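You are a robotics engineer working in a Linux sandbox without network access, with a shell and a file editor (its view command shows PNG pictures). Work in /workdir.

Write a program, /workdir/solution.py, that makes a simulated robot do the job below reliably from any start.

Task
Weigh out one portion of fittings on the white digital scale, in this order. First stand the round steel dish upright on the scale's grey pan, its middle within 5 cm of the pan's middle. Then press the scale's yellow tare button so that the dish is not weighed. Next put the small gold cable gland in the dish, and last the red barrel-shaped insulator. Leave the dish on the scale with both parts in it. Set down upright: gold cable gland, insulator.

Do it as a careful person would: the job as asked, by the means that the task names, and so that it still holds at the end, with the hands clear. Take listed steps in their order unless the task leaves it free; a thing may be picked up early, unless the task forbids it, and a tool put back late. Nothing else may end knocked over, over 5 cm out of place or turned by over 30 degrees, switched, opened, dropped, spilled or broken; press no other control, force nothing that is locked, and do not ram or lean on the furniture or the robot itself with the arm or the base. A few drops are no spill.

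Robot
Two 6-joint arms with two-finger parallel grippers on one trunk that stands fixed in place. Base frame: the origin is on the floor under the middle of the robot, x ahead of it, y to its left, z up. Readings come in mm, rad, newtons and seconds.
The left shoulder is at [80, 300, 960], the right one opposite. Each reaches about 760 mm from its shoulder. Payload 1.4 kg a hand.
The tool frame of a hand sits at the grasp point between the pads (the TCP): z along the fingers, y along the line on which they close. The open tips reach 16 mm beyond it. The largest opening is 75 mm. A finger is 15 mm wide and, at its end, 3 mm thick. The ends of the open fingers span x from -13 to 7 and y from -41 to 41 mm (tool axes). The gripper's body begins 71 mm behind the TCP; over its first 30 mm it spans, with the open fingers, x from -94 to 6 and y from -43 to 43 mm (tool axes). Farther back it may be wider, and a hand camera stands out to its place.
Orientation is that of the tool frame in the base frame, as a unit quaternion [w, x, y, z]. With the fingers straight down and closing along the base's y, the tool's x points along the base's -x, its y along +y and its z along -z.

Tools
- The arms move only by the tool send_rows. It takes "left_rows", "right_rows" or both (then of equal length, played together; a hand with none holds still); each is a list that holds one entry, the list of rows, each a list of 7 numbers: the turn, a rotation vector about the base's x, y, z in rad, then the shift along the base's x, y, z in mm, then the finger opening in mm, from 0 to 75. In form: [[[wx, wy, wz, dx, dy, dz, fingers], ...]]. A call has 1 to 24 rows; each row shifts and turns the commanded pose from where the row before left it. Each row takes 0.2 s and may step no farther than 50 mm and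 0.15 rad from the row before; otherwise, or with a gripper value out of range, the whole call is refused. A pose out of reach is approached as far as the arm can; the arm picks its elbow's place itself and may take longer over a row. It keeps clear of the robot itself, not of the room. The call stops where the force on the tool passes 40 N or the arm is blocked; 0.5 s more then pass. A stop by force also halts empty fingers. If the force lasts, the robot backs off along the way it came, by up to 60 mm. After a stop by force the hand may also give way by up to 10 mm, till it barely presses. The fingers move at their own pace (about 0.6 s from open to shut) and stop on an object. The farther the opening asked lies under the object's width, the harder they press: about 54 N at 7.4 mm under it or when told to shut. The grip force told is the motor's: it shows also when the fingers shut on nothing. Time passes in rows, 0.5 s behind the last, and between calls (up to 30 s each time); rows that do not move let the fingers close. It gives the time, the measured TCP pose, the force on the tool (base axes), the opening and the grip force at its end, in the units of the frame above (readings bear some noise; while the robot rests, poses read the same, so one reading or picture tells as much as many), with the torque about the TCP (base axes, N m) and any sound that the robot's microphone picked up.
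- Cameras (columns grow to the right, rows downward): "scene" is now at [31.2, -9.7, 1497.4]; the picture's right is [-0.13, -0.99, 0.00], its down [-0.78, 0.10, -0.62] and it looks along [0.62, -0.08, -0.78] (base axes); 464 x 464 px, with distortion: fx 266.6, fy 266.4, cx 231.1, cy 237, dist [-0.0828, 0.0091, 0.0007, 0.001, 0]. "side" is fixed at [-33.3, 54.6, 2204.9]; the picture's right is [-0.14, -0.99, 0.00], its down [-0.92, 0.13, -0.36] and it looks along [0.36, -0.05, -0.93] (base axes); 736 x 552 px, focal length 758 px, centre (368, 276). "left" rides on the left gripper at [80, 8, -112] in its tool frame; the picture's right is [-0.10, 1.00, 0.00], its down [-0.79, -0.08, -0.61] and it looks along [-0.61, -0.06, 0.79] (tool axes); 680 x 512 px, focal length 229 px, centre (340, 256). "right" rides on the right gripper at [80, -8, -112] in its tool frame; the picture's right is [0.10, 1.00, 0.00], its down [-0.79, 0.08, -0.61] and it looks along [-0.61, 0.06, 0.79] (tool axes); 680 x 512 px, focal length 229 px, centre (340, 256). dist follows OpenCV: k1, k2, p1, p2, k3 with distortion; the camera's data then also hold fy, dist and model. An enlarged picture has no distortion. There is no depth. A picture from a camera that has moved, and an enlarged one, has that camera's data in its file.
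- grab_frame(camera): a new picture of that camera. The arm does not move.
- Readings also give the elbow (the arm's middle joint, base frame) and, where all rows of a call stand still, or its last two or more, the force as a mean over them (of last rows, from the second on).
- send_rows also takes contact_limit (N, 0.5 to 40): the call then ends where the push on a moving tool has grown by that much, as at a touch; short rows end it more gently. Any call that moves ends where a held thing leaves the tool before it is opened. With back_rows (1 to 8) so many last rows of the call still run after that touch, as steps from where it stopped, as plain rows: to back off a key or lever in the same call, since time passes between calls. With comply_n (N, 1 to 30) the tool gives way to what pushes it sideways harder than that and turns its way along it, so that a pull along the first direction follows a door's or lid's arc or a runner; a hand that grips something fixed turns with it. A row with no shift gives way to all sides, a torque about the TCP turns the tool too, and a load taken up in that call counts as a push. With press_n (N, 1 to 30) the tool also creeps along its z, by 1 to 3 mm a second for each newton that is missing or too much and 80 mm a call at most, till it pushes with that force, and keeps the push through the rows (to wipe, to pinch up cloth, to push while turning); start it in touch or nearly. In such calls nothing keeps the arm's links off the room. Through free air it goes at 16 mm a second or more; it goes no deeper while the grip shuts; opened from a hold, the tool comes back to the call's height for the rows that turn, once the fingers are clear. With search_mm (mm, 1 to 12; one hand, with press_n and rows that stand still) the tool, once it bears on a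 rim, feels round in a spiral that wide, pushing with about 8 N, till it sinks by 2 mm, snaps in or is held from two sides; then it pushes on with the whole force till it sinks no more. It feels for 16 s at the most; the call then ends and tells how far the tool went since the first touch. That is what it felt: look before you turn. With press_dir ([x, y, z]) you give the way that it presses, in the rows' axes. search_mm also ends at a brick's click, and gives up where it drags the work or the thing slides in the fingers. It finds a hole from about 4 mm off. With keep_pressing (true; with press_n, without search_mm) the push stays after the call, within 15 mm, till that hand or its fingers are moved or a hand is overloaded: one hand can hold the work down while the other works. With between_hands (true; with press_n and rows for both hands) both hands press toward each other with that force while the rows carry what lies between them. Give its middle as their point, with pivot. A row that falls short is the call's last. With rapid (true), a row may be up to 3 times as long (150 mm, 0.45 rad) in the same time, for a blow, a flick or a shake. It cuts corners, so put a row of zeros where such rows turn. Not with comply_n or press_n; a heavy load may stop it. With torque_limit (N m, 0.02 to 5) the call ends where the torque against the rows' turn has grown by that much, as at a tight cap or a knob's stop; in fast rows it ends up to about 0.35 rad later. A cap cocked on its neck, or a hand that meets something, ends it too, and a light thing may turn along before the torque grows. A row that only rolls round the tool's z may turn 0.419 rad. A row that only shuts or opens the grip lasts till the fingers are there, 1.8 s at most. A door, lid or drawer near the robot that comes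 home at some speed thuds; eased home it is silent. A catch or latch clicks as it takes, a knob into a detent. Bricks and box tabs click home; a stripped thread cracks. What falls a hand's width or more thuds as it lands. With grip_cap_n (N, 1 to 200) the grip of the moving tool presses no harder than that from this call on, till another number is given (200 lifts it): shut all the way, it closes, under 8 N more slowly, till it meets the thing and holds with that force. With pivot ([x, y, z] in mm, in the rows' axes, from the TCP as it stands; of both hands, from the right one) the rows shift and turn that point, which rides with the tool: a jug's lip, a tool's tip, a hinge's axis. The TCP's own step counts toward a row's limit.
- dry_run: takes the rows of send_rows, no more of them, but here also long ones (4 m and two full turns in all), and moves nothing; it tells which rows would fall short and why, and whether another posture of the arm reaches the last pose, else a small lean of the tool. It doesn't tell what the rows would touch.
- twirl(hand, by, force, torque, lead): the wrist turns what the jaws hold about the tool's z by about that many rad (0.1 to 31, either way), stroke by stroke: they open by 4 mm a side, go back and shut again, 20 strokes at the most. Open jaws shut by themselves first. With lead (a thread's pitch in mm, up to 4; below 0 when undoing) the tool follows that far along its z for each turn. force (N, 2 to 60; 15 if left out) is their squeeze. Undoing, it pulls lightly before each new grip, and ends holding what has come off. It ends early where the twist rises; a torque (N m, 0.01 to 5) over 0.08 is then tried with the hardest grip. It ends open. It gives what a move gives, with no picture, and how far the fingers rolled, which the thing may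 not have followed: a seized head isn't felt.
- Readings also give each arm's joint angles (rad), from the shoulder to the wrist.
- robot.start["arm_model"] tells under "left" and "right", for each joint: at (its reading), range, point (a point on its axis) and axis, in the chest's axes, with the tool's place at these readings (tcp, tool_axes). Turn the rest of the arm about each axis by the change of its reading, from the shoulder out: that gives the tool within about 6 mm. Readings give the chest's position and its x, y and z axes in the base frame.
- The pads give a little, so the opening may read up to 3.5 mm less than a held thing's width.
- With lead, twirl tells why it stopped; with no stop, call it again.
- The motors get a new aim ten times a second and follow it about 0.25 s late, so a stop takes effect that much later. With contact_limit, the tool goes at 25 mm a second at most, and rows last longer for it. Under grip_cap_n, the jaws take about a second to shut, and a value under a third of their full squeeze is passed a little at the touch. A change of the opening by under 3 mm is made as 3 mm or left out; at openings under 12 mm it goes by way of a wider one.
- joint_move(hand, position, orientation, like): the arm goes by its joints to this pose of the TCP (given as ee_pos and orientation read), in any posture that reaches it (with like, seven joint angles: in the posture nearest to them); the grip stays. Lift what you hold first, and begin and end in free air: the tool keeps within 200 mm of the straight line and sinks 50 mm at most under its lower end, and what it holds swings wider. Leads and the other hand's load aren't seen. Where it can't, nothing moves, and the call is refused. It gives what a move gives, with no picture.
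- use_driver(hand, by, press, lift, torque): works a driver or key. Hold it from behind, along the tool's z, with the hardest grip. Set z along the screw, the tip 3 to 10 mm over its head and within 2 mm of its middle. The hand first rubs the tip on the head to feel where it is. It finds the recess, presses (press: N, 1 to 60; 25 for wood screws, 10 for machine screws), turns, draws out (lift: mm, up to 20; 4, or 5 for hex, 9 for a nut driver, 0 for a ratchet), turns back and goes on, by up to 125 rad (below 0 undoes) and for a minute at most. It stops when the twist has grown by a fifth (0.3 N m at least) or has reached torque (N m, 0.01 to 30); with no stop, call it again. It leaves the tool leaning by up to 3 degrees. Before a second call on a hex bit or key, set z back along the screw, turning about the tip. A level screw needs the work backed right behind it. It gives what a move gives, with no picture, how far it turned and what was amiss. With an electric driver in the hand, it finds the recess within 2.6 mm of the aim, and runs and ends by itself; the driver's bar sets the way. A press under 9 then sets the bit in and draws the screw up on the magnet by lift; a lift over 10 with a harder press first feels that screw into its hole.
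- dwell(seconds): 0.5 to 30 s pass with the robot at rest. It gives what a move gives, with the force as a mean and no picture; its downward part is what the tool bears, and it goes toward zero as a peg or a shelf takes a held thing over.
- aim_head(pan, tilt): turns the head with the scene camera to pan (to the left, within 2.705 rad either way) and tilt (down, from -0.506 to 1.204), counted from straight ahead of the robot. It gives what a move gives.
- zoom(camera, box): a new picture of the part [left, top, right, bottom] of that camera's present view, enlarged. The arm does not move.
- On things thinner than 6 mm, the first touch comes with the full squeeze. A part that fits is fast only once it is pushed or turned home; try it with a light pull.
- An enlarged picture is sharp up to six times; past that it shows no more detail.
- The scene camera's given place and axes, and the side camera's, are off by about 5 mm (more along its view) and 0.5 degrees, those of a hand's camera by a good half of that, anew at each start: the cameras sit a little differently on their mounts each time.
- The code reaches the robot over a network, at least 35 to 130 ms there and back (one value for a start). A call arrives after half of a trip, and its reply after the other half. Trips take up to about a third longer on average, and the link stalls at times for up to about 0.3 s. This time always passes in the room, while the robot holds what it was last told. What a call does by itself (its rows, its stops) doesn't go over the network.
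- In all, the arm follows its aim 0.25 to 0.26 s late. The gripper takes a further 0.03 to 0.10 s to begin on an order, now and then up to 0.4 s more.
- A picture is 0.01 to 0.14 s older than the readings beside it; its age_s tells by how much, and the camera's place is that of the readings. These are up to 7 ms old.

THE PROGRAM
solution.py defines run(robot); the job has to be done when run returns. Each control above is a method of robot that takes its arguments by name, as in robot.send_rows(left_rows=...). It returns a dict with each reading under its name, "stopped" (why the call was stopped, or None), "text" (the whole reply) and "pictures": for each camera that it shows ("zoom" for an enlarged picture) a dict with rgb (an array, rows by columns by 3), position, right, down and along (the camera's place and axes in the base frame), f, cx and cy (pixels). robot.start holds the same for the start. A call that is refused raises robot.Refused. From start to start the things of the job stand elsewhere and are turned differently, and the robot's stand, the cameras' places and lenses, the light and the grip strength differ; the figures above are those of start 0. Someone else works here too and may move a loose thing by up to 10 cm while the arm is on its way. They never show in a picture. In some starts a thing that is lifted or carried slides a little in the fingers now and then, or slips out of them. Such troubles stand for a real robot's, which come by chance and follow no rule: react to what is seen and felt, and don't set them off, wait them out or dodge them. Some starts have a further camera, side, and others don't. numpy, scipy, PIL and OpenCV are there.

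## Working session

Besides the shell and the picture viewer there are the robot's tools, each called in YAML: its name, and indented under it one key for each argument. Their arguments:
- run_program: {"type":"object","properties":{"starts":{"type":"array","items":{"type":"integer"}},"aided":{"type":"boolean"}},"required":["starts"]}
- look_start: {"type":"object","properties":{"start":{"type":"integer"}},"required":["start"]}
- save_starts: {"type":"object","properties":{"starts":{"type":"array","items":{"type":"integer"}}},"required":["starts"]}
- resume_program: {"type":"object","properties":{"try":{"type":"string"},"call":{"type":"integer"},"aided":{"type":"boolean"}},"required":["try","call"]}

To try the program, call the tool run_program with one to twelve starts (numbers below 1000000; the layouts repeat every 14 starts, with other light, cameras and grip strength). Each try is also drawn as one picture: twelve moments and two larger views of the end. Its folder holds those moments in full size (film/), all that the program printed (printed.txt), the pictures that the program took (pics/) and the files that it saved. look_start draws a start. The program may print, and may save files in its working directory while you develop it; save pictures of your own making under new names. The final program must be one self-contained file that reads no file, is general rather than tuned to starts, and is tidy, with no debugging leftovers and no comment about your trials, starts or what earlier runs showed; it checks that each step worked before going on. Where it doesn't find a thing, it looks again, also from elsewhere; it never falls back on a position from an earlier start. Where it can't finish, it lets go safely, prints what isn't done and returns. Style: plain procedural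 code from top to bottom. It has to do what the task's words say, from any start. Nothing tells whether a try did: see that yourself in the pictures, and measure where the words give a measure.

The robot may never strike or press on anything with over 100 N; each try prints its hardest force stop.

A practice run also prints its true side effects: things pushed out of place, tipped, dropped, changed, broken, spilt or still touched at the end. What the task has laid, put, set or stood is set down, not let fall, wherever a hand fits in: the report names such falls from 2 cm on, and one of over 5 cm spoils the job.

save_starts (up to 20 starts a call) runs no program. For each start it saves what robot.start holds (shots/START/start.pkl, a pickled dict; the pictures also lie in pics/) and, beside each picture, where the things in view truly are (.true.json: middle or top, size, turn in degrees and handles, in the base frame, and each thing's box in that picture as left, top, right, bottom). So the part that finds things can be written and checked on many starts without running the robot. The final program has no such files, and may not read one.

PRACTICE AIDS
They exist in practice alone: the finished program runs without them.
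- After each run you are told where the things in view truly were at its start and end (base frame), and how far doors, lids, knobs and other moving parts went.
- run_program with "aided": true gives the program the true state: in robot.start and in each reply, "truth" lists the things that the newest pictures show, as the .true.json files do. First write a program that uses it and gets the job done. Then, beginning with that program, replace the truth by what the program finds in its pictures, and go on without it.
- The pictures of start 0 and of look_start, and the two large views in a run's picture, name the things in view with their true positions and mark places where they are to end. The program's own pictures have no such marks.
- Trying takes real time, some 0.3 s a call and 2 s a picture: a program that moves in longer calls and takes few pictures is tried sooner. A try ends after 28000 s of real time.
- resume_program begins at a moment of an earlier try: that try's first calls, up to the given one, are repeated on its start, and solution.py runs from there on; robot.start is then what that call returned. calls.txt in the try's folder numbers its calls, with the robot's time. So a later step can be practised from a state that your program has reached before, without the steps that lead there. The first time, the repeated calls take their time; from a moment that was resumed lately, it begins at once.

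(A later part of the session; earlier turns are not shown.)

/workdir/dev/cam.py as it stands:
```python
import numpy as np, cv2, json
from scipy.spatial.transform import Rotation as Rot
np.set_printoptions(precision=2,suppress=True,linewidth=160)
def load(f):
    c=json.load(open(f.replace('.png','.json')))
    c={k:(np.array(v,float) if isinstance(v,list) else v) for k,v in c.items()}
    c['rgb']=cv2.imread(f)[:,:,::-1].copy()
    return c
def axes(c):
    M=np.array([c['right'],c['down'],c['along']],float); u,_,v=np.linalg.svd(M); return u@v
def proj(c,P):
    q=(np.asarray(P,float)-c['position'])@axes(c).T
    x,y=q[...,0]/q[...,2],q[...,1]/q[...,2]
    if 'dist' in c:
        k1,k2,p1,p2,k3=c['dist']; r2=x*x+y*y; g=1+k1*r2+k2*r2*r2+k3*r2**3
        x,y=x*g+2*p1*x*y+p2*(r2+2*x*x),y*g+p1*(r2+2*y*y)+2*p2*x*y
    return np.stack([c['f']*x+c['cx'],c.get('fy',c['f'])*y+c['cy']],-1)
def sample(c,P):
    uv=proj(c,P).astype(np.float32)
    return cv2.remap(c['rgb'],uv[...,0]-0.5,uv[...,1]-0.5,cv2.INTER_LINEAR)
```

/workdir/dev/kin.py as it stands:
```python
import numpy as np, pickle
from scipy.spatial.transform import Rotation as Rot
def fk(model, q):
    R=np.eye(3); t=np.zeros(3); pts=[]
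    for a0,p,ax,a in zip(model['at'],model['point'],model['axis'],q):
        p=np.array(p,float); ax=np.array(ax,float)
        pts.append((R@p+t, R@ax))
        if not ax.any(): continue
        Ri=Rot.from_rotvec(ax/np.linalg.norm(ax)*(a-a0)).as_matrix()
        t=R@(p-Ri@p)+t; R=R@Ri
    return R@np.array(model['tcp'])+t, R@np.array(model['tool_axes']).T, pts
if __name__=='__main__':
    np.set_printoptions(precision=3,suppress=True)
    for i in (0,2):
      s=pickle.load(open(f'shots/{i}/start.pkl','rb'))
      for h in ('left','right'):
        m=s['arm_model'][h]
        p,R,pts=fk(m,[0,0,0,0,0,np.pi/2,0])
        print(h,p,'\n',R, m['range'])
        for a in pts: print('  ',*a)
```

View /workdir/dev/m1.png

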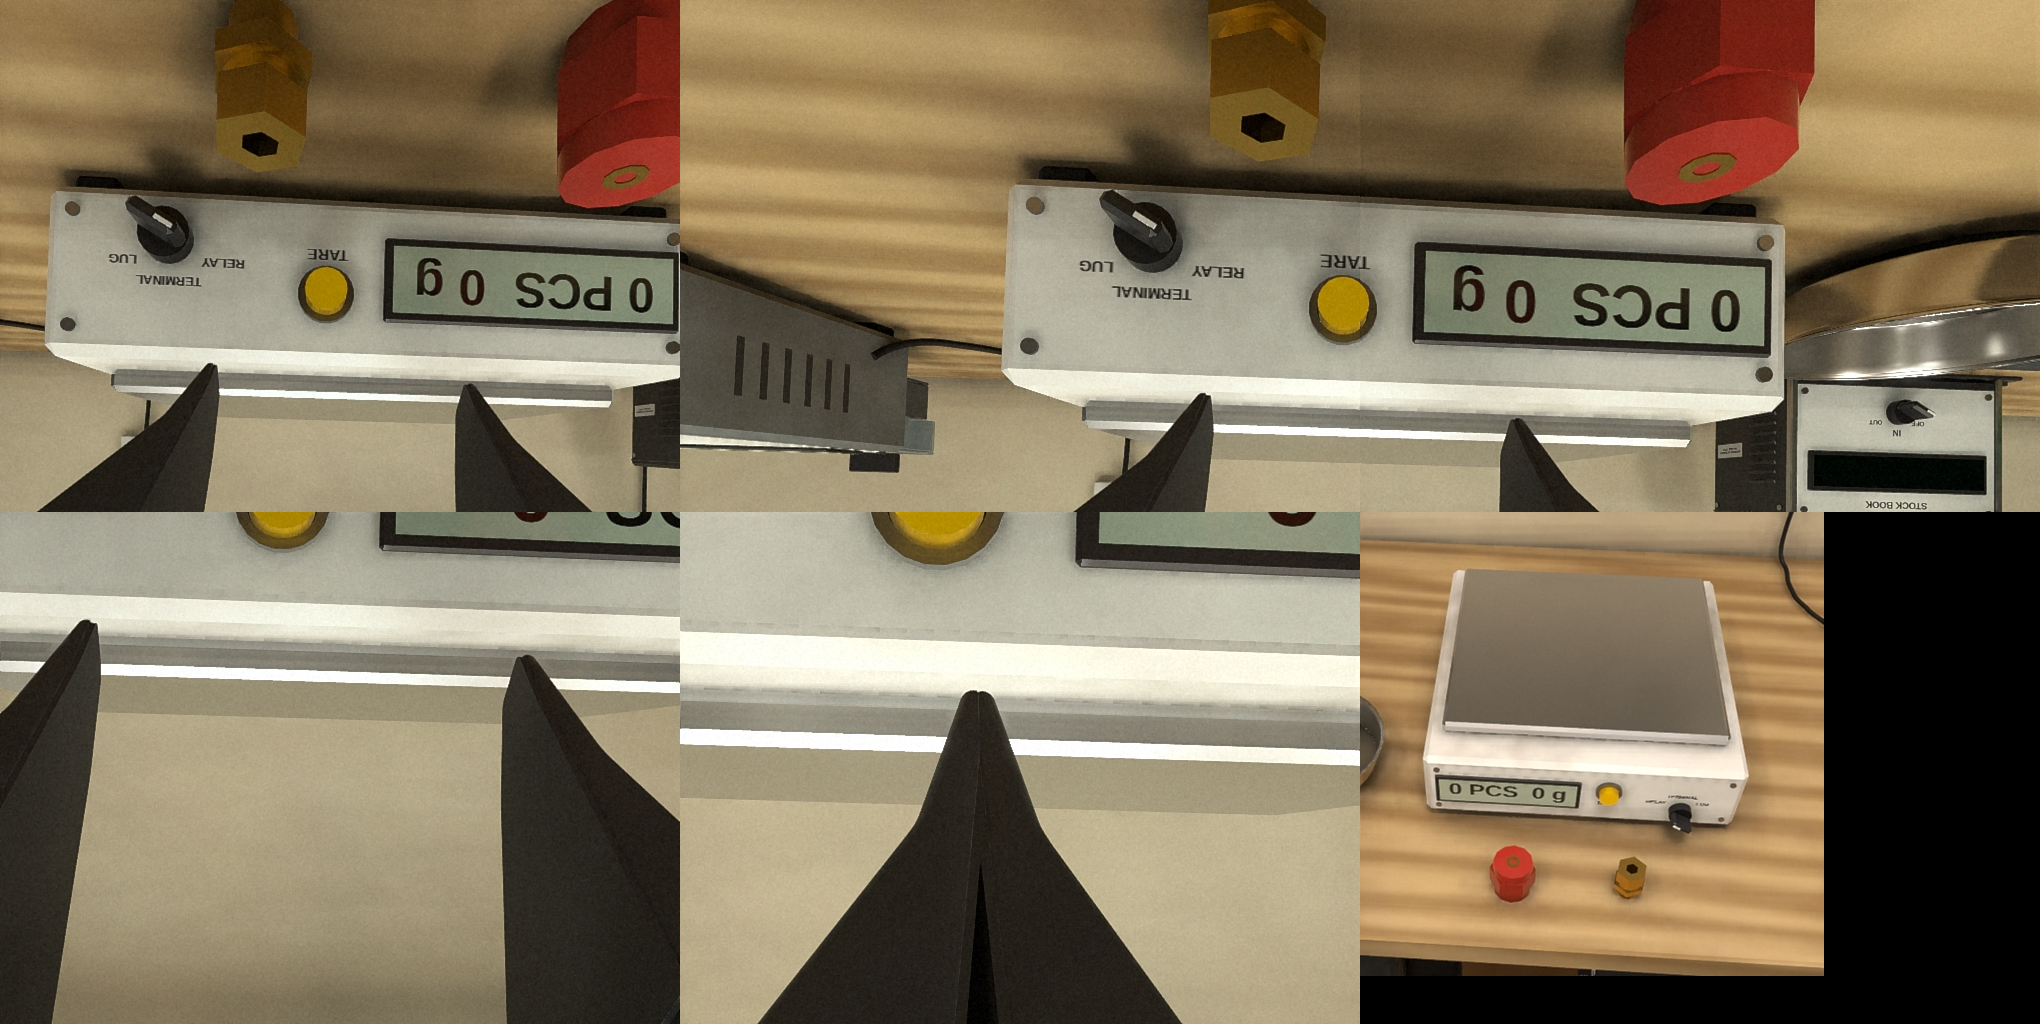

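```bash
cd /workdir; python3 - <<'E'
import sys; sys.path.insert(0,'dev')
from cam import *
import pickle
from scipy.optimize import least_squares
T,am,log=pickle.load(open('runs/004_start3/log.pkl','rb'))
S=np.array(T['counting scale pan']['top'])-[160,0,97]
Z=[l[2] for l in log if l[1]=='zoom' and l[0]=='right']
def blob(c,u,v,r=14):
    g=c['rgb'].astype(float).mean(2); u,v=int(u),int(v)
    p=g[v-r:v+r+1,u-r:u+r+1]; lo=p[r-2:r+3,r-2:r+3].mean(); hi=np.median(p)
    m=(p<(lo+hi)/2).astype(np.uint8); n,l,st,ce=cv2.connectedComponentsWithStats(m); k=l[r,r]
    return ce[k]+[u-r+.5,v-r+.5]
obs=[(Z[1],blob(Z[1],1035-680,205),[0,-138,18]),(Z[1],blob(Z[1],1029-680,346),[0,-138,70]),(Z[2],blob(Z[2],1765-1360,242),[0,138,18]),(Z[2],blob(Z[2],1764-1360,374),[0,138,70])]
def moved(c,x):
    R=Rot.from_rotvec(x[:3]).as_matrix(); d=dict(c); d['position']=c['position']+x[3:]
    for k in('right','down','along'): d[k]=R@c[k]
    return d
r=least_squares(lambda x:np.concatenate([proj(moved(c,x),S+P)-uv for c,uv,P in obs]),np.zeros(6),x_scale=[.01]*3+[2]*3)
print(np.degrees(r.x[:3]),r.x[3:],r.fun, moved(Z[0],r.x)['position']-S)
ims=[]
for X in (0,-2):
  y,z=np.meshgrid(np.arange(160,-160,-1/6),np.arange(90,0,-1/6))
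  P=S+np.stack([y*0+X,y,z],-1)
  im=np.maximum(sample(moved(Z[1],r.x),P),sample(moved(Z[2],r.x),P)).copy()
  for yy in range(-150,151,10): cv2.line(im,(int((160-yy)*6),0),(int((160-yy)*6),540),(0,255,0) if yy%50 else (255,0,0),1)
  for zz in range(0,90,10): cv2.line(im,(0,int((90-zz)*6)),(1920,int((90-zz)*6)),(0,255,0) if zz%50 else (255,0,0),1)
  ims.append(im)
cv2.imwrite('dev/m1.png',np.vstack(ims)[:,:,::-1])
E
```

```text
[ 2.8  -0.27 -0.92] [ 3.62  3.65 -0.32] [ 0.48 -0.46 -0.26  0.47 -0.4  -0.72  0.17  0.7 ] [-205.28  -26.95  120.48]
```

View /workdir/dev/m1.png

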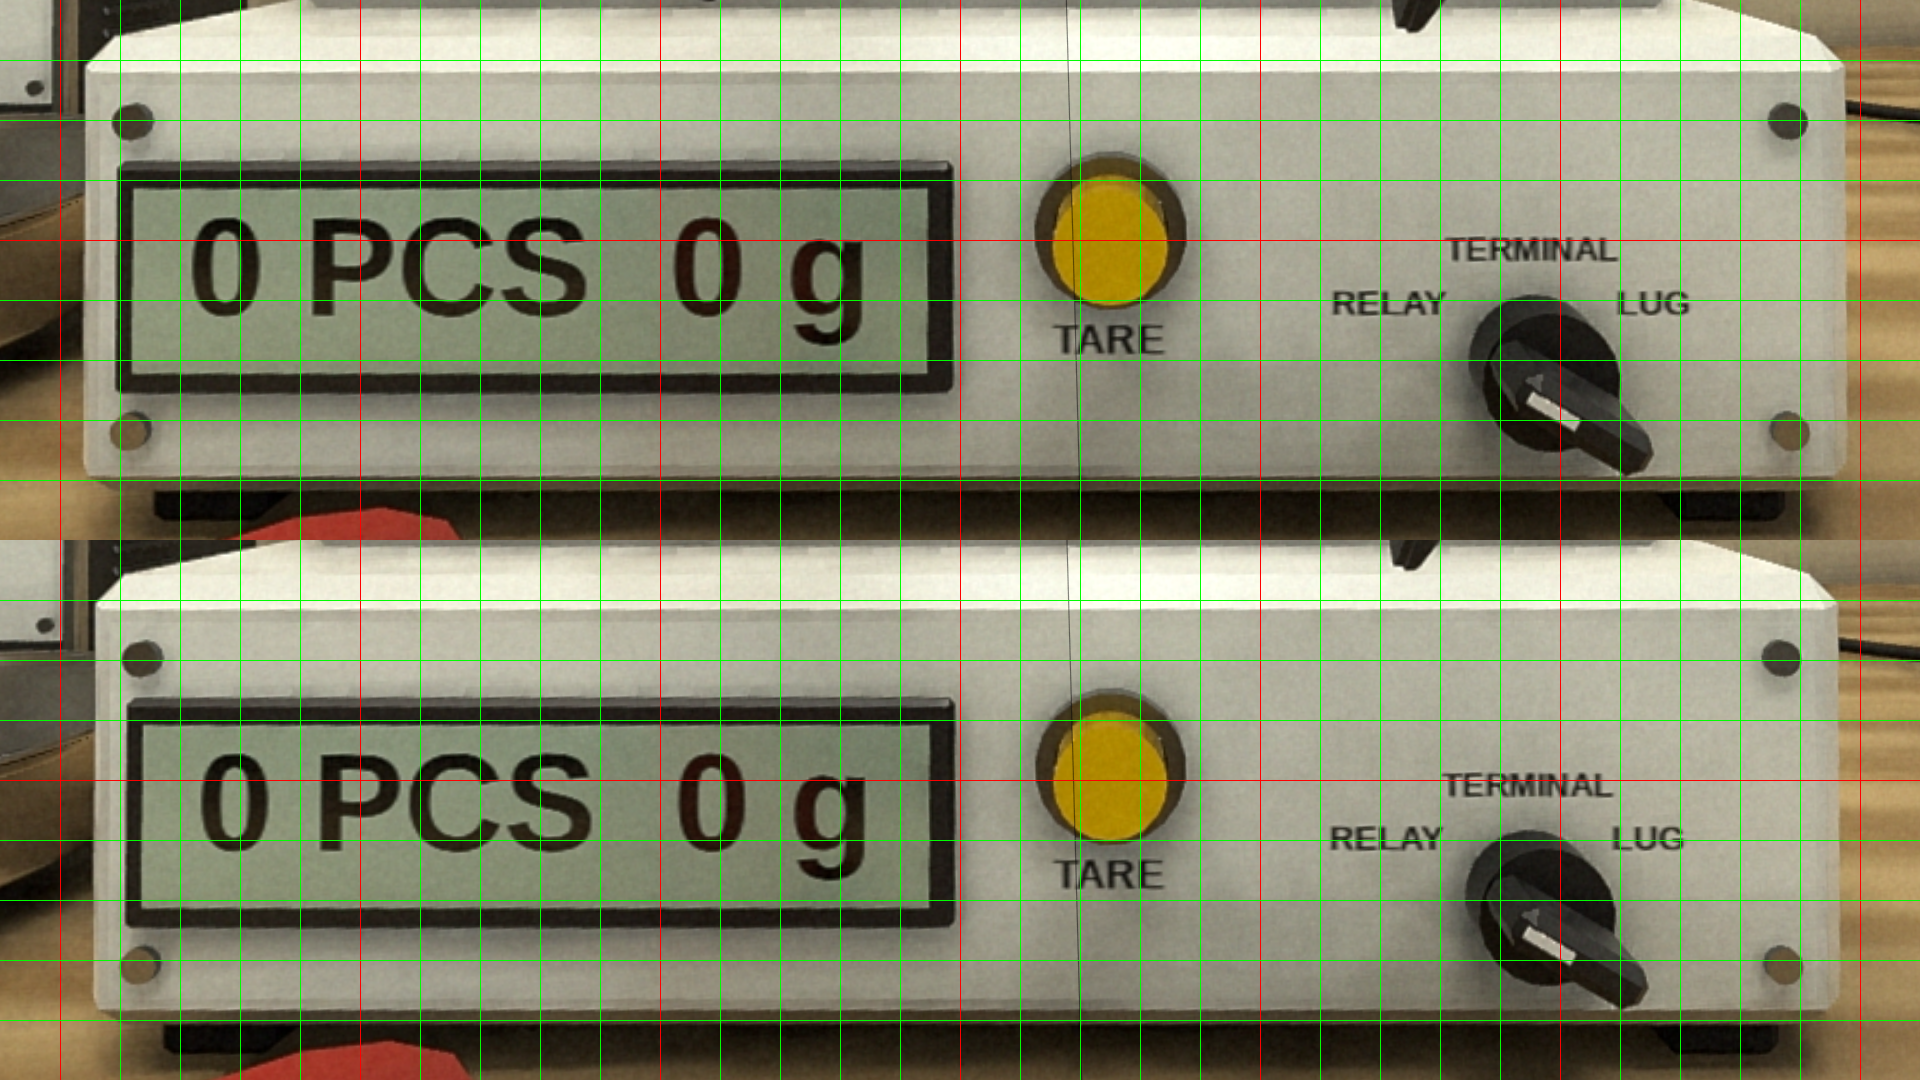

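```bash
cd /workdir; cat > dev/panel.py <<'E'
import sys; sys.path.insert(0,'dev')
from cam import *
import pickle
from scipy.optimize import least_squares
from scipy import ndimage as ndi
def moved(c,x,about=None):
    about=c['position'] if about is None else about
    R=Rot.from_rotvec(x[:3]).as_matrix(); d=dict(c); d['position']=about+R@(c['position']-about)+x[3:6]
    for k in('right','down','along'): d[k]=R@c[k]
    return d
SCREWS=np.array([[-.5,138,20],[-.5,138,72],[-.5,-138,20],[-.5,-138,72.]])
LCD=dict(x=-1.5,y0=3.3,y1=138,z0=28.7,z1=63.5)
BUT=np.array([-7,-25,54.])
def yellow(rgb):
    r,g,b=np.moveaxis(rgb.astype(np.float32),-1,0)
    return np.clip(((g-b)/(r+10)-0.45)/0.15,0,1)*(g>0.6*r)
def thin_dark(rgb,k):
    g=rgb.astype(np.float32).mean(-1)
    cl=cv2.morphologyEx(g,cv2.MORPH_CLOSE,np.ones((k,k),np.uint8))
    return (cl-g)/(cl+20)
def coarse(c,S,reach=40,turn=9):
    ys=np.arange(150+reach,-50-reach,-1.); zs=np.arange(85+reach,8-reach,-1.)
    y,z=np.meshgrid(ys,zs); im=sample(c,S+np.stack([y*0,y,z],-1))
    D=cv2.GaussianBlur(np.clip(thin_dark(im,9)/.35,0,1),(0,0),1.2); Y=yellow(im)
    P=np.array([[LCD['y0'],LCD['z0']],[LCD['y1'],LCD['z0']],[LCD['y1'],LCD['z1']],[LCD['y0'],LCD['z1']],[-25,54]])
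    best=(-1,)
    for a in np.radians(np.arange(-turn,turn+.1,1.5)):
        for s in (.9,.925,.95,.975,1,1.025,1.05,1.075,1.1):
          for sv in (.93,1,1.07):
            q=((P-[50,46])*[s,s*sv])@np.array([[np.cos(a),np.sin(a)],[-np.sin(a),np.cos(a)]])
            px=np.array([102,40])-q
            t1=np.zeros((81,205),np.uint8); t2=t1.copy()
            cv2.polylines(t1,[np.round(px[:4]*16).astype(np.int32)],True,255,1,cv2.LINE_AA,4)
            cv2.circle(t2,tuple(np.round(px[4]*16).astype(int).tolist()),8*16,255,-1,cv2.LINE_AA,4)
            sc=cv2.matchTemplate(D,np.float32(t1/t1.sum()),cv2.TM_CCORR)*.75+cv2.matchTemplate(Y,np.float32(t2/t2.sum()),cv2.TM_CCORR)*.25
            _,m,_,(u,v)=cv2.minMaxLoc(sc)
            if m>best[0]: best=(m,np.c_[ys[0]-u-px[:,0],zs[0]-v-px[:,1]])
    seen=proj(c,S+np.c_[np.zeros(5),best[1]])
    return best[0],np.c_[[-1.5]*4+[-7],P],seen
def measure(c,S,reach):
    pts=[];seen=[];nor=[];ids=[]
    t=np.arange(-reach-4,reach+4.01,.25)
    L=LCD
    lines=[((L['x'],y,z),(0,1,0),(0,0,1),i) for i,z in ((0,L['z0']),(1,L['z1'])) for y in np.linspace(10,131,9)]
    lines+=[((L['x'],y,z),(0,0,1),(0,1,0),i) for i,y in ((2,L['y0']),(3,L['y1'])) for z in (37,46,55)]
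    for p,a,n,i in lines:
        p,a,n=map(np.array,(p,a,n))
        g=sample(c,S+p+np.arange(-4,4.1,1)[:,None,None]*a+t[None,:,None]*n).astype(float).mean((0,2))
        g=ndi.gaussian_filter1d(g,3); 
        v=(np.minimum(g[:-32],g[32:])-g[16:-16])/(np.minimum(g[:-32],g[32:])+20)
        k=v.argmax()
        if v[k]<.2 or k in(0,len(v)-1): continue
        w=np.clip(np.minimum(g[k],g[k+32])-g[k:k+33]-.4*(np.minimum(g[k],g[k+32])-g[k+16]),0,None)
        o=(w*t[k:k+33]).sum()/w.sum()
        u,u2=proj(c,S+[p+o*n,p+o*n+a]); d=(u2-u)/np.linalg.norm(u2-u)
        pts.append(p);seen.append(u);nor.append([-d[1],d[0]]);ids.append(i)
    t=np.arange(-reach*2-8,reach*2+8.01,.5)
    y,z=np.meshgrid(t,t)
    for i,p in enumerate(list(SCREWS)+[BUT]):
        im=sample(c,S+p+np.stack([y*0,y,z],-1)*(1 if i<4 else 1.6))
        if i<4:
            g=im[...,2].astype(np.float32)
            inner=cv2.GaussianBlur(g,(0,0),2.5)
            ring=np.sort([np.roll(inner,(round(11*np.sin(a)),round(11*np.cos(a))),(0,1)) for a in np.arange(12)*np.pi/6],0)[3]
            v=((ring-inner)/(ring+20))[16:-16,16:-16]
            a,b=np.unravel_index(v.argmax(),v.shape)
            if v[a,b]<.15: continue
            a+=16;b+=16
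            w=np.clip((ring[a,b]-g)/(ring[a,b]-inner[a,b])-.35,0,.35)*(np.hypot(y-y[a,b],z-z[a,b])<4.6)
            o=np.array([0,(w*y).sum(),(w*z).sum()])/w.sum()
        else:
            w=yellow(im)*(np.hypot(y,z)<10)
            if not 200<w.sum()*.64<480: continue
            o=np.array([0,(w*y).sum(),(w*z).sum()])/w.sum()*1.6
        for n in ([1,0],[0,1]):
            pts.append(p);seen.append(proj(c,S+p+o));nor.append(np.array(n)*(1.5 if i<4 else .5));ids.append(4+i)
    return np.array(pts),np.array(seen),np.array(nor),np.array(ids)
def track(c,S,tcp):
    sc,P,seen=coarse(c,S)
    sig=np.array([.07]*3+[8]*3)
    mm=np.linalg.norm(S+[0,0,46]-c['position'])/c['f']
    x=least_squares(lambda x:np.r_[((proj(moved(c,x,tcp),S+P)-seen)*mm/1.5).ravel(),x/sig],np.zeros(6),x_scale=sig).x
    for reach in (4,3,2):
        P,seen,nor,ids=measure(moved(c,x,tcp),S,reach)
        f=lambda x:np.r_[((proj(moved(c,x,tcp),S+P)-seen)*nor).sum(1)*mm/.3,x/sig]
        r=least_squares(f,x,x_scale=sig,loss='soft_l1' if reach>2 else 'cauchy',f_scale=2); x=r.x
    return sc,x,(P,seen,nor,ids),r.fun[:-6]*.3
if __name__=='__main__':
    out=[]
    for run in ('004_start3','004_start13'):
        T,am,log=pickle.load(open(f'runs/{run}/log.pkl','rb'))
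        S=np.array(T['counting scale pan']['top'])-[160,0,97]
        for h,tag,c,r in log:
            if tag!='cal': continue
            tcp=np.array(r[h+'_ee_pos']); w,x,y,z=r[h+'_orientation']; R=Rot.from_quat([x,y,z,w]).as_matrix()
            sc,x,obs,res=track(c,S,tcp)
            print(run[4:],h,'%.2f'%sc,len(res),sorted(set(obs[3][obs[3]>3].tolist())),'rms %.2f'%res.std(),'tool rot',np.degrees(R.T@x[:3]),'t',x[3:],'t tool',R.T@x[3:])
            out.append((run,h,{k:v for k,v in c.items() if k!='rgb'},r,S,x,obs,am[h]))
    pickle.dump(out,open('dev/obs.pkl','wb'))
E
time python3 dev/panel.py
```

```text
start3 right 0.90 34 [4, 5, 6, 7, 8] rms 0.71 tool rot [-0.55  0.09  2.83] t [1.4  1.09 5.99] t tool [-5.14  1.94 -2.97]
start3 right 0.87 30 [4, 5, 8] rms 0.29 tool rot [-0.23 -0.04  2.78] t [3.18 7.88 5.12] t tool [-8.21  5.37  1.47]
start3 right 0.88 34 [4, 5, 6, 7, 8] rms 0.29 tool rot [-1.34 -0.23  2.48] t [3.02 6.36 5.4 ] t tool [-7.04  5.38 -0.5 ]
start3 right 0.87 34 [4, 5, 6, 7, 8] rms 0.29 tool rot [-1.27 -0.34  2.83] t [3.3  4.54 3.42] t tool [-5.94  2.81 -0.11]
start3 right 0.86 32 [4, 5, 7, 8] rms 0.26 tool rot [-0.88 -0.65  2.46] t [1.89 6.92 4.14] t tool [-6.58  5.01  0.36]
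start3 right 0.89 34 [4, 5, 6, 7, 8] rms 0.33 tool rot [-1.28 -0.18  2.55] t [3.07 4.6  4.29] t tool [-6.38  2.88  0.06]
start3 right 0.86 34 [4, 5, 6, 7, 8] rms 0.26 tool rot [-1.08 -0.6   2.52] t [3.08 5.18 2.68] t tool [-5.45  3.71  0.33]
start3 right 0.49 21 [4, 5] rms 0.14 tool rot [-0.9  -0.36  2.36] t [2.69 7.92 1.52] t tool [-6.43  4.44  3.38]
start3 right 0.86 30 [4, 5, 8] rms 0.38 tool rot [-0.64  2.07  3.32] t [7.67 8.74 2.3 ] t tool [-9.18  4.65  5.89]
start3 right 0.87 34 [4, 5, 6, 7, 8] rms 0.33 tool rot [-1.13 -0.33  2.56] t [4.29 3.65 3.15] t tool [-5.05  3.97  0.58]
start3 right 0.86 34 [4, 5, 6, 7, 8] rms 0.23 tool rot [-0.84 -0.91  2.67] t [2.52 4.54 1.53] t tool [-4.76  2.29  1.16]
start3 right 0.88 34 [4, 5, 6, 7, 8] rms 0.38 tool rot [-1.11 -0.35  2.56] t [3.5  4.02 4.9 ] t tool [-6.25  3.59  0.72]
start3 right 0.86 30 [4, 5, 8] rms 0.28 tool rot [-0.6   0.01  2.63] t [5.59 5.84 1.29] t tool [-5.51  5.    3.4 ]
start3 right 0.88 34 [4, 5, 6, 7, 8] rms 0.39 tool rot [-1.12 -0.21  2.47] t [3.4  4.07 6.56] t tool [-6.97  4.73 -0.4 ]
start3 right 0.87 34 [4, 5, 6, 7, 8] rms 0.37 tool rot [-1.04  0.48  2.82] t [4.14 1.88 3.87] t tool [-5.63  1.86  0.69]
start3 left 0.85 34 [4, 5, 6, 7, 8] rms 0.45 tool rot [ 1.44  3.46 -2.46] t [3.04 5.77 2.5 ] t tool [-1.14  6.86 -0.64]
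start3 left 0.83 34 [4, 5, 6, 7, 8] rms 1.44 tool rot [ 2.05  3.3  -2.13] t [ 2.67  4.77 -1.5 ] t tool [1.07 5.03 2.38]
start3 left 0.84 34 [4, 5, 6, 7, 8] rms 1.84 tool rot [ 0.79  3.75 -2.1 ] t [1.8  6.51 2.84] t tool [-3.05  6.6  -0.84]
start3 left 0.86 34 [4, 5, 6, 7, 8] rms 0.40 tool rot [ 0.32  3.38 -3.25] t [1.39 7.05 2.59] t tool [-1.52  6.5  -3.71]
start3 left 0.83 34 [4, 5, 6, 7, 8] rms 0.34 tool rot [ 1.31  2.65 -2.55] t [-2.19  4.26  2.55] t tool [ 1.08  3.11 -4.31]
start3 left 0.75 32 [4, 5, 6, 7, 8] rms 1.34 tool rot [ 1.12  2.14 -2.8 ] t [-4.01  5.19  3.39] t tool [ 2.44  3.31 -6.13]
start3 left 0.83 34 [4, 5, 6, 7, 8] rms 0.43 tool rot [ 0.13  3.   -2.61] t [-1.6   5.5   4.67] t tool [-1.43  5.01 -5.24]
start3 left 0.82 34 [4, 5, 6, 7, 8] rms 0.41 tool rot [ 0.9   2.63 -2.64] t [ 0.28  6.4  -0.66] t tool [ 1.75  6.17 -0.62]
start3 left 0.85 34 [4, 5, 6, 7, 8] rms 0.43 tool rot [ 0.24  3.24 -1.38] t [ 0.43  6.68 -0.53] t tool [0.12 6.69 0.63]
start13 right 0.85 34 [4, 5, 6, 7, 8] rms 0.31 tool rot [-2.35  0.17 -2.38] t [0.15 0.38 3.14] t tool [-2.25  0.03 -2.23]
start13 right 0.84 28 [5, 8] rms 0.27 tool rot [-1.92  3.41 -1.67] t [4.71 3.22 5.83] t tool [-7.8   2.01  1.33]
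start13 right 0.86 31 [5, 6, 7, 8] rms 0.39 tool rot [-2.53  0.74 -2.5 ] t [-2.92  3.01  1.35] t tool [ 0.59  3.67 -2.37]
start13 right 0.87 30 [4, 5, 8] rms 0.23 tool rot [-1.58  0.96 -2.02] t [-0.64  5.07  4.27] t tool [-3.02  5.56 -2.1 ]
start13 right 0.88 34 [4, 5, 6, 7, 8] rms 0.35 tool rot [-2.43  0.2  -2.73] t [-1.85  2.23  1.55] t tool [-0.24  2.67 -1.9 ]
start13 right 0.57 25 [4, 5] rms 0.90 tool rot [-0.41 -9.27 -5.43] t [-43.1  -11.37  -5.4 ] t tool [ 29.14   7.57 -33.31]
start13 right 0.87 32 [4, 5, 7, 8] rms 0.28 tool rot [-2.36 -0.   -2.37] t [-1.18  2.22  5.51] t tool [-4.81  1.64 -3.28]
start13 right 0.87 34 [4, 5, 6, 7, 8] rms 1.05 tool rot [-2.26  0.85 -2.57] t [-1.82 -0.14  4.22] t tool [-2.25  1.   -3.88]
start13 right 0.86 30 [4, 5, 8] rms 0.17 tool rot [-0.12 -0.08 -2.  ] t [-6.11  4.51  3.49] t tool [ 0.14  6.56 -5.19]
start13 right 0.85 34 [4, 5, 6, 7, 8] rms 0.30 tool rot [-2.39 -0.67 -2.65] t [-1.58  2.41  3.57] t tool [-2.86  2.25 -2.79]
start13 right 0.86 34 [4, 5, 6, 7, 8] rms 0.26 tool rot [-2.03 -0.62 -2.92] t [-0.98  0.11  3.54] t tool [-1.57  0.29 -3.31]
start13 right 0.85 28 [5, 8] rms 0.28 tool rot [-1.82  2.26 -1.53] t [2.93 4.79 6.4 ] t tool [-8.01  2.86  0.15]
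start13 right 0.84 32 [4, 5, 6, 7, 8] rms 0.20 tool rot [-1.75 -1.16 -2.46] t [-0.97  0.43  3.46] t tool [-1.84  0.29 -3.1 ]
start13 right 0.86 30 [4, 5, 8] rms 0.32 tool rot [-1.63  1.55 -2.45] t [3.18 4.04 0.82] t tool [-3.14  3.43  2.36]
start13 right 0.87 34 [4, 5, 6, 7, 8] rms 1.68 tool rot [-2.33  1.02 -2.49] t [-1.45  1.23  1.73] t tool [-0.37  1.23 -2.22]
start13 left 0.79 31 [4, 5, 6, 7, 8] rms 1.12 tool rot [-0.3   1.3   0.68] t [3.06 6.32 4.58] t tool [-1.85  7.35 -3.57]
start13 left 0.83 32 [4, 5, 6, 8] rms 0.19 tool rot [-0.22  1.57  0.67] t [3.64 2.97 3.54] t tool [-2.5   5.1  -1.54]
start13 left 0.84 34 [4, 5, 6, 7, 8] rms 0.33 tool rot [-0.35  1.22  1.07] t [1.66 3.44 4.41] t tool [-3.97  3.53 -2.42]
start13 left 0.63 27 [4, 5, 6, 7, 8] rms 0.94 tool rot [0.16 1.23 0.74] t [4.41 4.63 5.09] t tool [-3.86  6.81 -2.33]
start13 left 0.81 34 [4, 5, 6, 7, 8] rms 1.94 tool rot [0.05 1.17 1.13] t [2.68 4.51 2.39] t tool [-3.24  4.74 -0.53]
start13 left 0.80 34 [4, 5, 6, 7, 8] rms 0.94 tool rot [-0.69  2.01  0.03] t [1.91 6.97 4.97] t tool [-4.1   5.9  -5.03]
start13 left 0.82 31 [4, 5, 6, 8] rms 0.22 tool rot [-0.49  1.45  0.4 ] t [3.37 4.59 4.8 ] t tool [-2.56  6.   -3.59]
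start13 left 0.82 34 [4, 5, 6, 7, 8] rms 1.02 tool rot [-0.62  1.45  0.76] t [-0.02  6.39  5.27] t tool [-3.49  5.14 -5.47]
start13 left 0.84 32 [5, 6, 7, 8] rms 0.33 tool rot [-0.4   0.95  1.47] t [1.12 5.32 3.01] t tool [-3.04  5.29 -1.16]
real	0m45.769s
user	0m45.368s
sys	0m0.211s
```

```bash
cd /workdir; cat > dev/ba.py <<'E'
import sys; sys.path.insert(0,'dev')
from panel import *
from kin import fk
from scipy.sparse import lil_matrix
O=[o for o in pickle.load(open('dev/obs.pkl','rb')) if set(o[6][3])>={4,5,6,7,8} and len(o[6][3])>=32]
print(len(O))
def model(k,P,ids):
    P=P.copy()
    P[ids<4,0]=k[0]; P[ids==0,2]=k[1]; P[ids==1,2]=k[2]; P[ids==2,1]=k[3]; P[ids==3,1]=k[4]
    P[(ids==4)|(ids==6),2]=k[5]; P[(ids==5)|(ids==7),2]=k[6]; P[ids==8,0]=k[7]
    P[ids==0,0]=k[8]
    return P
k0=np.array([-1.5,28.7,63.5,3.3,138,20,72,-7,-1.5])
def res(v):
    out=[]
    for i,(run,h,c,r,S,x,(P,seen,nor,ids),am) in enumerate(O):
        mm=np.linalg.norm(S+[0,0,46]-c['position'])/c['f']
        out.append(((proj(moved(c,v[9+6*i:15+6*i],np.array(r[h+'_ee_pos'])),S+model(v[:9],P,ids))-seen)*nor).sum(1)*mm)
    return np.concatenate(out+[(v[:9]-k0)*.05])
v0=np.r_[k0,np.concatenate([o[5] for o in O])]
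n=len(res(v0)); sp=lil_matrix((n,len(v0))); sp[:,:9]=1; a=0
for i,o in enumerate(O): sp[a:a+len(o[6][3]),9+6*i:15+6*i]=1; a+=len(o[6][3])
r=least_squares(res,v0,jac_sparsity=sp,x_scale=np.r_[np.ones(9),np.tile([.005]*3+[1]*3,len(O))],loss='cauchy',f_scale=.4,tr_options=dict(atol=1e-10,btol=1e-10))
print(r.x[:9],np.median(abs(r.fun)))
ids=np.concatenate([o[6][3] for o in O])
for i in range(9): print(i,np.median(abs(r.fun[:len(ids)][ids==i])).round(2),end='; ')
print()
D={}
for i,(run,h,c,rd,S,x,obs,am) in enumerate(O): D.setdefault((run,h),[]).append((rd,r.x[9+6*i:15+6*i],am))
for (run,h),L in D.items():
    print(run,h)
    for rd,x,am in L:
        w,a,b,c=rd[h+'_orientation']; R=Rot.from_quat([a,b,c,w]).as_matrix()
        print('   ',np.degrees(R.T@x[:3]),x[3:],R.T@x[3:],np.array(rd[h+'_joint angles'])[[0,1,3,4,5,6]],np.array(rd[h+'_wrist_force']))
pickle.dump(D,open('dev/err.pkl','wb'))
E
time python3 dev/ba.py
```

```text
Still running in the background as job /tmp/bash_jobs.1000/aa9d306d0ba5 (pid 1492).
```

```bash
cd /workdir; kill -- -$(cat /tmp/bash_jobs.1000/aa9d306d0ba5/pid); python3 - <<'E'
s=open('dev/ba.py').read()
a=s.index('n=len(res(v0))'); b=s.index('print(r.x[:9]')
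s=s[:a]+'''v=v0.copy(); owner=np.concatenate([[i]*len(o[6][3]) for i,o in enumerate(O)]+[[-1]*9])
for it in range(15):
    f=res(v); J=np.zeros((len(f),len(v)))
    for j in range(9):
        d=v.copy(); d[j]+=1e-4; J[:,j]=(res(d)-f)/1e-4
    for j in range(6):
        d=v.copy(); d[9+j::6]+=1e-5; g=(res(d)-f)/1e-5
        m=owner>=0; J[np.nonzero(m)[0],9+6*owner[m]+j]=g[m]
    w=1/np.sqrt(1+(f/.4)**2)
    v-=np.linalg.lstsq(J*w[:,None],f*w,rcond=None)[0]
class r: x=v; fun=res(v)
'''+s[b:]
open('dev/ba.py','w').write(s)
E
export OMP_NUM_THREADS=1 OPENBLAS_NUM_THREADS=1; time timeout 200 python3 dev/ba.py
```

```text
30
[ -1.91  28.5   62.53   3.   137.99  19.85  71.33  -6.38  -1.91] 0.05954613665778283
0 0.04; 1 0.07; 2 0.04; 3 0.06; 4 0.1; 5 0.05; 6 0.08; 7 0.06; 8 0.13; 
004_start3 right
    [-1.03 -0.95  2.59] [1.19 0.62 3.61] [-3.34  1.14 -1.54] [0.46 0.08 1.98 0.29 1.82 0.43] [-4.2 -4.  -1.1]
    [-1.26 -1.06  2.15] [0.85 6.01 2.75] [-3.64  5.57  0.07] [0.6  0.03 1.65 0.75 1.69 0.24] [4.7 3.6 3.3]
    [-1.1  -1.23  2.57] [1.54 4.1  0.8 ] [-2.95  3.22  0.91] [0.61 0.11 1.63 0.78 1.77 0.15] [-3.9 -3.6 -3. ]
    [-1.1  -1.24  2.39] [1.55 4.43 2.49] [-4.08  3.41 -0.05] [0.52 0.07 1.92 0.29 1.93 0.04] [5.2 3.3 0.9]
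    [-0.95 -1.41  2.31] [1.58 4.97 1.  ] [-3.26  4.12  0.74] [0.48 0.21 1.53 0.76 1.74 0.08] [-6.4 -2.9 -3.9]
    [-1.35 -1.03  2.4 ] [2.78 3.19 1.57] [-2.92  3.34  0.82] [0.49 0.21 1.48 0.8  1.79 0.45] [ 4.1  1.8 -0.7]
    [-0.55 -1.45  2.44] [1.49 4.5  0.23] [-3.33  2.97  1.63] [ 0.56  0.34  1.46  0.71  1.68 -0.08] [-4.7 -3.2 -3. ]
    [-1.17 -0.93  2.34] [1.93 3.77 3.62] [-4.27  3.58  0.24] [0.65 0.19 1.62 0.43 1.84 0.33] [-1.5 -2.2 -1.7]
    [-1.33 -1.01  2.22] [1.43 3.75 4.87] [-4.45  4.36 -1.  ] [0.49 0.01 1.82 0.39 1.76 0.36] [0.8 0.7 1.4]
    [-1.27 -0.59  2.69] [3.08 1.39 1.9 ] [-3.44  1.37  1.14] [0.66 0.21 1.81 0.37 2.06 0.46] [-3.5 -6.3 -2.4]
004_start3 left
    [ 0.72  1.59 -1.93] [-2.24  6.02 -2.24] [ 5.22  3.96 -1.84] [0.81 0.09 1.74 0.45 1.96 0.09] [-3.7  5.3 -3.6]
    [ 1.07  1.33 -1.96] [-2.71  4.4  -3.36] [ 5.27  3.06 -0.94] [0.52 0.07 1.93 0.19 1.86 0.04] [ 2.8 -2.3  1.8]
    [ 0.5   1.79 -1.97] [-2.21  5.84 -1.79] [ 2.98  5.56 -1.54] [ 0.57 -0.19  2.16  0.23  1.93  0.28] [ 5.2 -3.1  1.9]
    [ 0.08  1.61 -2.5 ] [-2.41  7.21 -1.3 ] [ 3.86  5.77 -3.34] [0.65 0.18 1.7  0.46 1.63 0.29] [-1.8  2.2 -0.1]
    [ 0.85  1.32 -2.17] [-5.29  4.41 -1.22] [ 5.62  1.31 -3.96] [ 0.61 -0.02  1.83  0.52  1.77 -0.01] [ 4.7 -3.3  2.7]
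    [ 1.03  1.24 -2.48] [-3.88  4.98 -0.25] [ 4.61  2.89 -3.22] [ 0.4  -0.11  1.97  0.58  1.61 -0.07] [ 4.9 -2.1  1.9]
    [ 0.29  1.58 -2.41] [-3.71  5.81  0.55] [ 2.78  5.39 -3.31] [ 0.5  -0.01  1.84  0.67  1.77  0.36] [-4.9  4.7 -3.3]
    [ 0.71  1.38 -2.38] [-2.34  6.48 -2.42] [ 4.73  5.4  -1.33] [0.51 0.17 1.68 0.46 1.75 0.12] [-5.7  3.3 -1.8]
    [-0.03  1.61 -1.52] [-1.3   5.93 -3.23] [3.31 5.94 1.02] [0.84 0.48 1.44 0.55 2.18 0.62] [-4.2  6.7 -2. ]
004_start13 right
    [-2.25 -0.75 -2.54] [-1.51  0.06  1.18] [ 0.31  0.24 -1.88] [0.41 0.2  1.59 0.65 1.78 0.09] [-5.7 -3.2 -3.2]
    [-2.46 -0.34 -2.95] [-2.93  1.87  0.2 ] [ 1.52  2.51 -1.87] [0.54 0.26 1.6  0.44 1.77 0.24] [5.5 3.1 2.3]
    [-2.26 -0.32 -3.11] [-2.9  -0.65  1.02] [ 0.98  0.43 -2.96] [0.59 0.13 2.   0.08 1.71 0.27] [ 0.1 -1.1 -0.4]
    [-2.06 -1.4  -2.98] [-2.94  2.22  1.39] [-0.47  3.11 -2.36] [ 0.49  0.07  1.88  0.34  1.66 -0.14] [6.6 4.5 1.7]
    [-1.77 -1.58 -3.23] [-2.28 -0.01  1.93] [ 0.42  0.7  -2.87] [ 0.3   0.29  1.6   0.56  1.57 -0.07] [-8.4 -1.7 -3.4]
    [-1.45 -1.81 -2.74] [-1.85  0.3   1.9 ] [-0.26  0.9  -2.5 ] [ 0.33  0.23  1.68  0.51  1.55 -0.28] [-1.5 -0.7 -1.7]
    [-2.43  0.01 -2.63] [-2.34  0.86 -0.21] [ 1.69  0.86 -1.64] [0.51 0.23 1.81 0.3  1.95 0.35] [8.2 4.9 1.4]
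004_start13 left
    [-0.51 -0.3   1.37] [-1.59  3.49  1.91] [ 0.03  2.94 -3.12] [0.69 0.42 1.38 0.54 1.88 0.35] [-7.2  6.5 -3.5]
    [-0.4  -0.12  1.18] [-1.46  4.22  1.55] [ 0.34  3.92 -2.62] [0.42 0.33 1.43 0.65 1.74 0.24] [-2.2  0.8 -3. ]
    [-1.14  0.    1.09] [-0.35  6.51 -0.94] [ 1.87  5.6  -2.92] [0.65 0.15 1.98 0.04 1.57 0.25] [ 4.1 -1.2  1.6]
    [-0.41  0.74  1.09] [0.85 5.91 2.06] [-1.72  5.47 -2.63] [ 0.44 -0.01  1.98  0.31  1.58  0.23] [ 6.2 -3.5  2.5]
real	0m1.189s
user	0m0.949s
sys	0m0.130s
```

```bash
cd /workdir; cat > dev/errfit.py <<'E'
import sys; sys.path.insert(0,'dev')
from cam import *
from kin import fk
import pickle
D=pickle.load(open('dev/err.pkl','rb'))
def design(rd,h,am,opts):
    p,R,pts=fk(am,rd[h+'_joint angles']); pts=[pts[i] for i in (0,1,3,4,5,6)]
    cols=[np.r_[a,np.cross(a,p-q)] for q,a in pts]; sig=[.015,.015,.015,.03,.03,.04]
    J=np.array(cols).T
    cam=p+R@[80,0,-112]
    if 'mount' in opts:
        cols+=[np.r_[0,0,0,R[:,i]] for i in range(3)]; sig+=[3]*3
        cols+=[np.r_[R[:,i],np.cross(R[:,i],p-cam)] for i in range(3)]; sig+=[.005]*3
    if 'tool' in opts:
        cols+=[np.r_[R[:,i],0,0,0] for i in range(3)]; sig+=[.03]*3
    if 'base' in opts:
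        cols+=[np.r_[0,0,0,np.eye(3)[i]] for i in range(3)]; sig+=[5]*3
    if 'sag' in opts:
        ms=[(1,(pts[1][0]+pts[2][0])/2,1.2),(2,(pts[2][0]+pts[3][0])/2,1.0),(3,pts[4][0],.5),(5,p+R@[-44,0,-100],.7)]
        for j in (1,2,3):
            tq=sum(np.cross(c-pts[j][0],[0,0,-9.8*m])@pts[j][1] for k,c,m in ms if k>=j)/1000
            cols.append(J[:,j]*tq); sig.append(.004)
    return np.array(cols).T,np.array(sig)
for opts in (('mount',),('mount','base'),('mount','tool'),('mount','tool','base'),('mount','sag'),('mount','sag','base','tool')):
    print(opts)
    for (run,h),L in D.items():
        W=np.array([1/.003]*3+[1/.8]*3)
        A=np.vstack([design(rd,h,am,opts)[0]*W[:,None] for rd,x,am in L]); sig=design(L[0][0],h,L[0][2],opts)[1]
        b=np.concatenate([x*W for rd,x,am in L])
        k=np.linalg.solve(A.T@A+np.diag(sig**-2.),A.T@b)
        e=((A@k-b).reshape(-1,6)/W)
        print('  ',run[4:],h,np.degrees(e[:,:3]).std(0),e[:,3:].std(0),'q',np.degrees(k[:6]),'rest/sig',(k/sig)[6:].round(1))
E
python3 dev/errfit.py
```

```text
('mount',)
   start3 right [0.06 0.09 0.17] [0.47 1.09 0.86] q [-0.33 -1.03  1.4  -1.55 -1.07  1.9 ] rest/sig [-0.8  0.5  0.7 -0.1 -0.9  0. ]
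   start3 left [0.12 0.11 0.14] [0.97 0.75 0.5 ] q [-0.9   0.4  -0.39  1.55 -1.42  1.87] rest/sig [-0.1  0.9 -1.   0.4 -0.8 -0.3]
   start13 right [0.14 0.17 0.19] [0.54 1.05 0.46] q [-0.54 -0.84  1.06 -1.4  -2.71 -3.35] rest/sig [ 0.7  0.3 -0.3  0.8  0.2 -0.2]
   start13 left [0.18 0.34 0.27] [0.7  0.64 0.79] q [ 0.39  0.53 -0.13  0.02  0.98 -0.94] rest/sig [-0.6  1.3 -1.7  0.5 -0.4 -0.2]
('mount', 'base')
   start3 right [0.06 0.08 0.17] [0.51 0.97 0.38] q [-0.54 -0.11  0.59 -1.79 -1.18  1.71] rest/sig [-1.   0.3  1.3 -0.2 -0.5  0.  -1.3 -0.2  0.4]
   start3 left [0.1  0.11 0.14] [0.74 0.67 0.4 ] q [-0.57  0.64 -0.52  1.46 -1.33  2.14] rest/sig [-0.4 -0.1 -0.8 -0.1 -0.7 -0.1 -0.   1.1  0.1]
   start13 right [0.14 0.17 0.19] [0.49 0.92 0.54] q [-0.6  -0.29  0.19 -1.17 -2.74 -3.4 ] rest/sig [ 0.   0.3 -0.3  0.7  0.4 -0.2 -0.8 -0.3 -0.5]
   start13 left [0.19 0.33 0.27] [0.61 0.61 0.81] q [ 0.7   0.45 -0.19  0.18  1.18 -0.7 ] rest/sig [ 0.1  0.7 -1.4  0.4 -0.3 -0.1  0.5  0.7  0.3]
('mount', 'tool')
   start3 right [0.07 0.09 0.17] [0.46 1.08 0.85] q [-0.31 -0.97  1.3  -1.38 -1.1   1.5 ] rest/sig [-1.   0.5  0.6 -0.1 -0.2 -0.  -0.  -0.2  0.3]
   start3 left [0.12 0.12 0.13] [0.96 0.75 0.48] q [-0.88  0.45 -0.47  1.68 -1.34  0.98] rest/sig [-0.2  0.5 -1.1 -0.1 -0.2 -0.2  0.1 -0.1 -0.6]
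   start13 right [0.14 0.15 0.19] [0.54 1.05 0.47] q [-0.6  -0.87  1.08 -1.43 -2.92 -2.27] rest/sig [ 0.8 -0.2 -0.3  0.1  0.1 -0.1  0.2  0.  -0.7]
   start13 left [0.18 0.31 0.27] [0.68 0.57 0.74] q [ 0.51  0.6  -0.2   0.14  2.31 -0.72] rest/sig [-0.5  0.4 -1.8  0.1 -0.3 -0.1  0.8  0.1  0. ]
('mount', 'tool', 'base')
   start3 right [0.06 0.09 0.17] [0.52 0.96 0.38] q [-0.52 -0.08  0.57 -1.71 -1.18  1.3 ] rest/sig [-1.1  0.4  1.3 -0.1 -0.1 -0.  -0.  -0.1  0.3 -1.3 -0.2  0.5]
   start3 left [0.1  0.11 0.14] [0.75 0.68 0.39] q [-0.55  0.65 -0.52  1.52 -1.37  1.5 ] rest/sig [-0.5 -0.2 -0.8  0.  -0.2 -0.  -0.  -0.1 -0.4  0.   1.1  0.2]
   start13 right [0.13 0.15 0.19] [0.49 0.92 0.57] q [-0.59 -0.34  0.18 -1.19 -2.93 -2.24] rest/sig [ 0.1 -0.1 -0.2  0.1  0.  -0.1  0.2  0.1 -0.7 -0.8 -0.4 -0.6]
   start13 left [0.2  0.31 0.27] [0.61 0.57 0.75] q [ 0.7   0.61 -0.16  0.21  2.15 -0.55] rest/sig [ 0.   0.3 -1.5  0.1 -0.2 -0.   0.6 -0.   0.1  0.3  0.5  0.5]
('mount', 'sag')
   start3 right [0.05 0.11 0.17] [0.45 1.08 0.51] q [-0.3  -1.7   0.92 -1.54 -1.1   1.91] rest/sig [-0.9  0.4  0.8  0.1 -0.8  0.   0.4  0.5 -0.2]
   start3 left [0.11 0.12 0.14] [0.96 0.76 0.43] q [-0.85  0.05 -0.29  1.48 -1.34  1.89] rest/sig [-0.2  0.9 -0.8  0.6 -0.7 -0.3  0.2 -0.   0.4]
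   start13 right [0.14 0.16 0.19] [0.52 1.05 0.53] q [-0.54 -0.72  0.38 -1.53 -2.72 -3.35] rest/sig [ 0.6  0.3 -0.3  0.8  0.3 -0.2 -0.1  0.7  0.1]
   start13 left [0.14 0.3  0.27] [0.71 0.6  0.86] q [ 0.16  1.27 -0.02  0.    0.75 -1.08] rest/sig [-0.3  1.  -2.   0.3 -0.5 -0.1 -0.3 -0.3  0.3]
('mount', 'sag', 'base', 'tool')
   start3 right [0.06 0.1  0.17] [0.48 0.95 0.27] q [-0.5  -0.55  0.4  -1.74 -1.21  1.3 ] rest/sig [-1.1  0.3  1.3 -0.1 -0.   0.   0.  -0.1  0.3 -1.1 -0.1  0.5  0.2  0.3 -0. ]
   start3 left [0.1  0.12 0.14] [0.72 0.68 0.35] q [-0.5   0.31 -0.34  1.58 -1.27  1.51] rest/sig [-0.5 -0.2 -0.8  0.  -0.2 -0.  -0.  -0.1 -0.4  0.1  1.1 -0.   0.1 -0.2  0.4]
   start13 right [0.13 0.14 0.19] [0.5  0.92 0.59] q [-0.61 -0.04  0.03 -1.35 -2.93 -2.26] rest/sig [ 0.1 -0.1 -0.2  0.1  0.  -0.1  0.2  0.1 -0.7 -0.8 -0.4 -0.5 -0.2  0.2  0.2]
   start13 left [0.17 0.27 0.26] [0.59 0.61 0.79] q [ 0.46  1.37 -0.09  0.28  1.5  -0.57] rest/sig [ 0.   0.1 -1.6  0.  -0.2  0.   0.4 -0.1  0.1  0.2  0.6  0.4 -0.3 -0.4  0.3]
```

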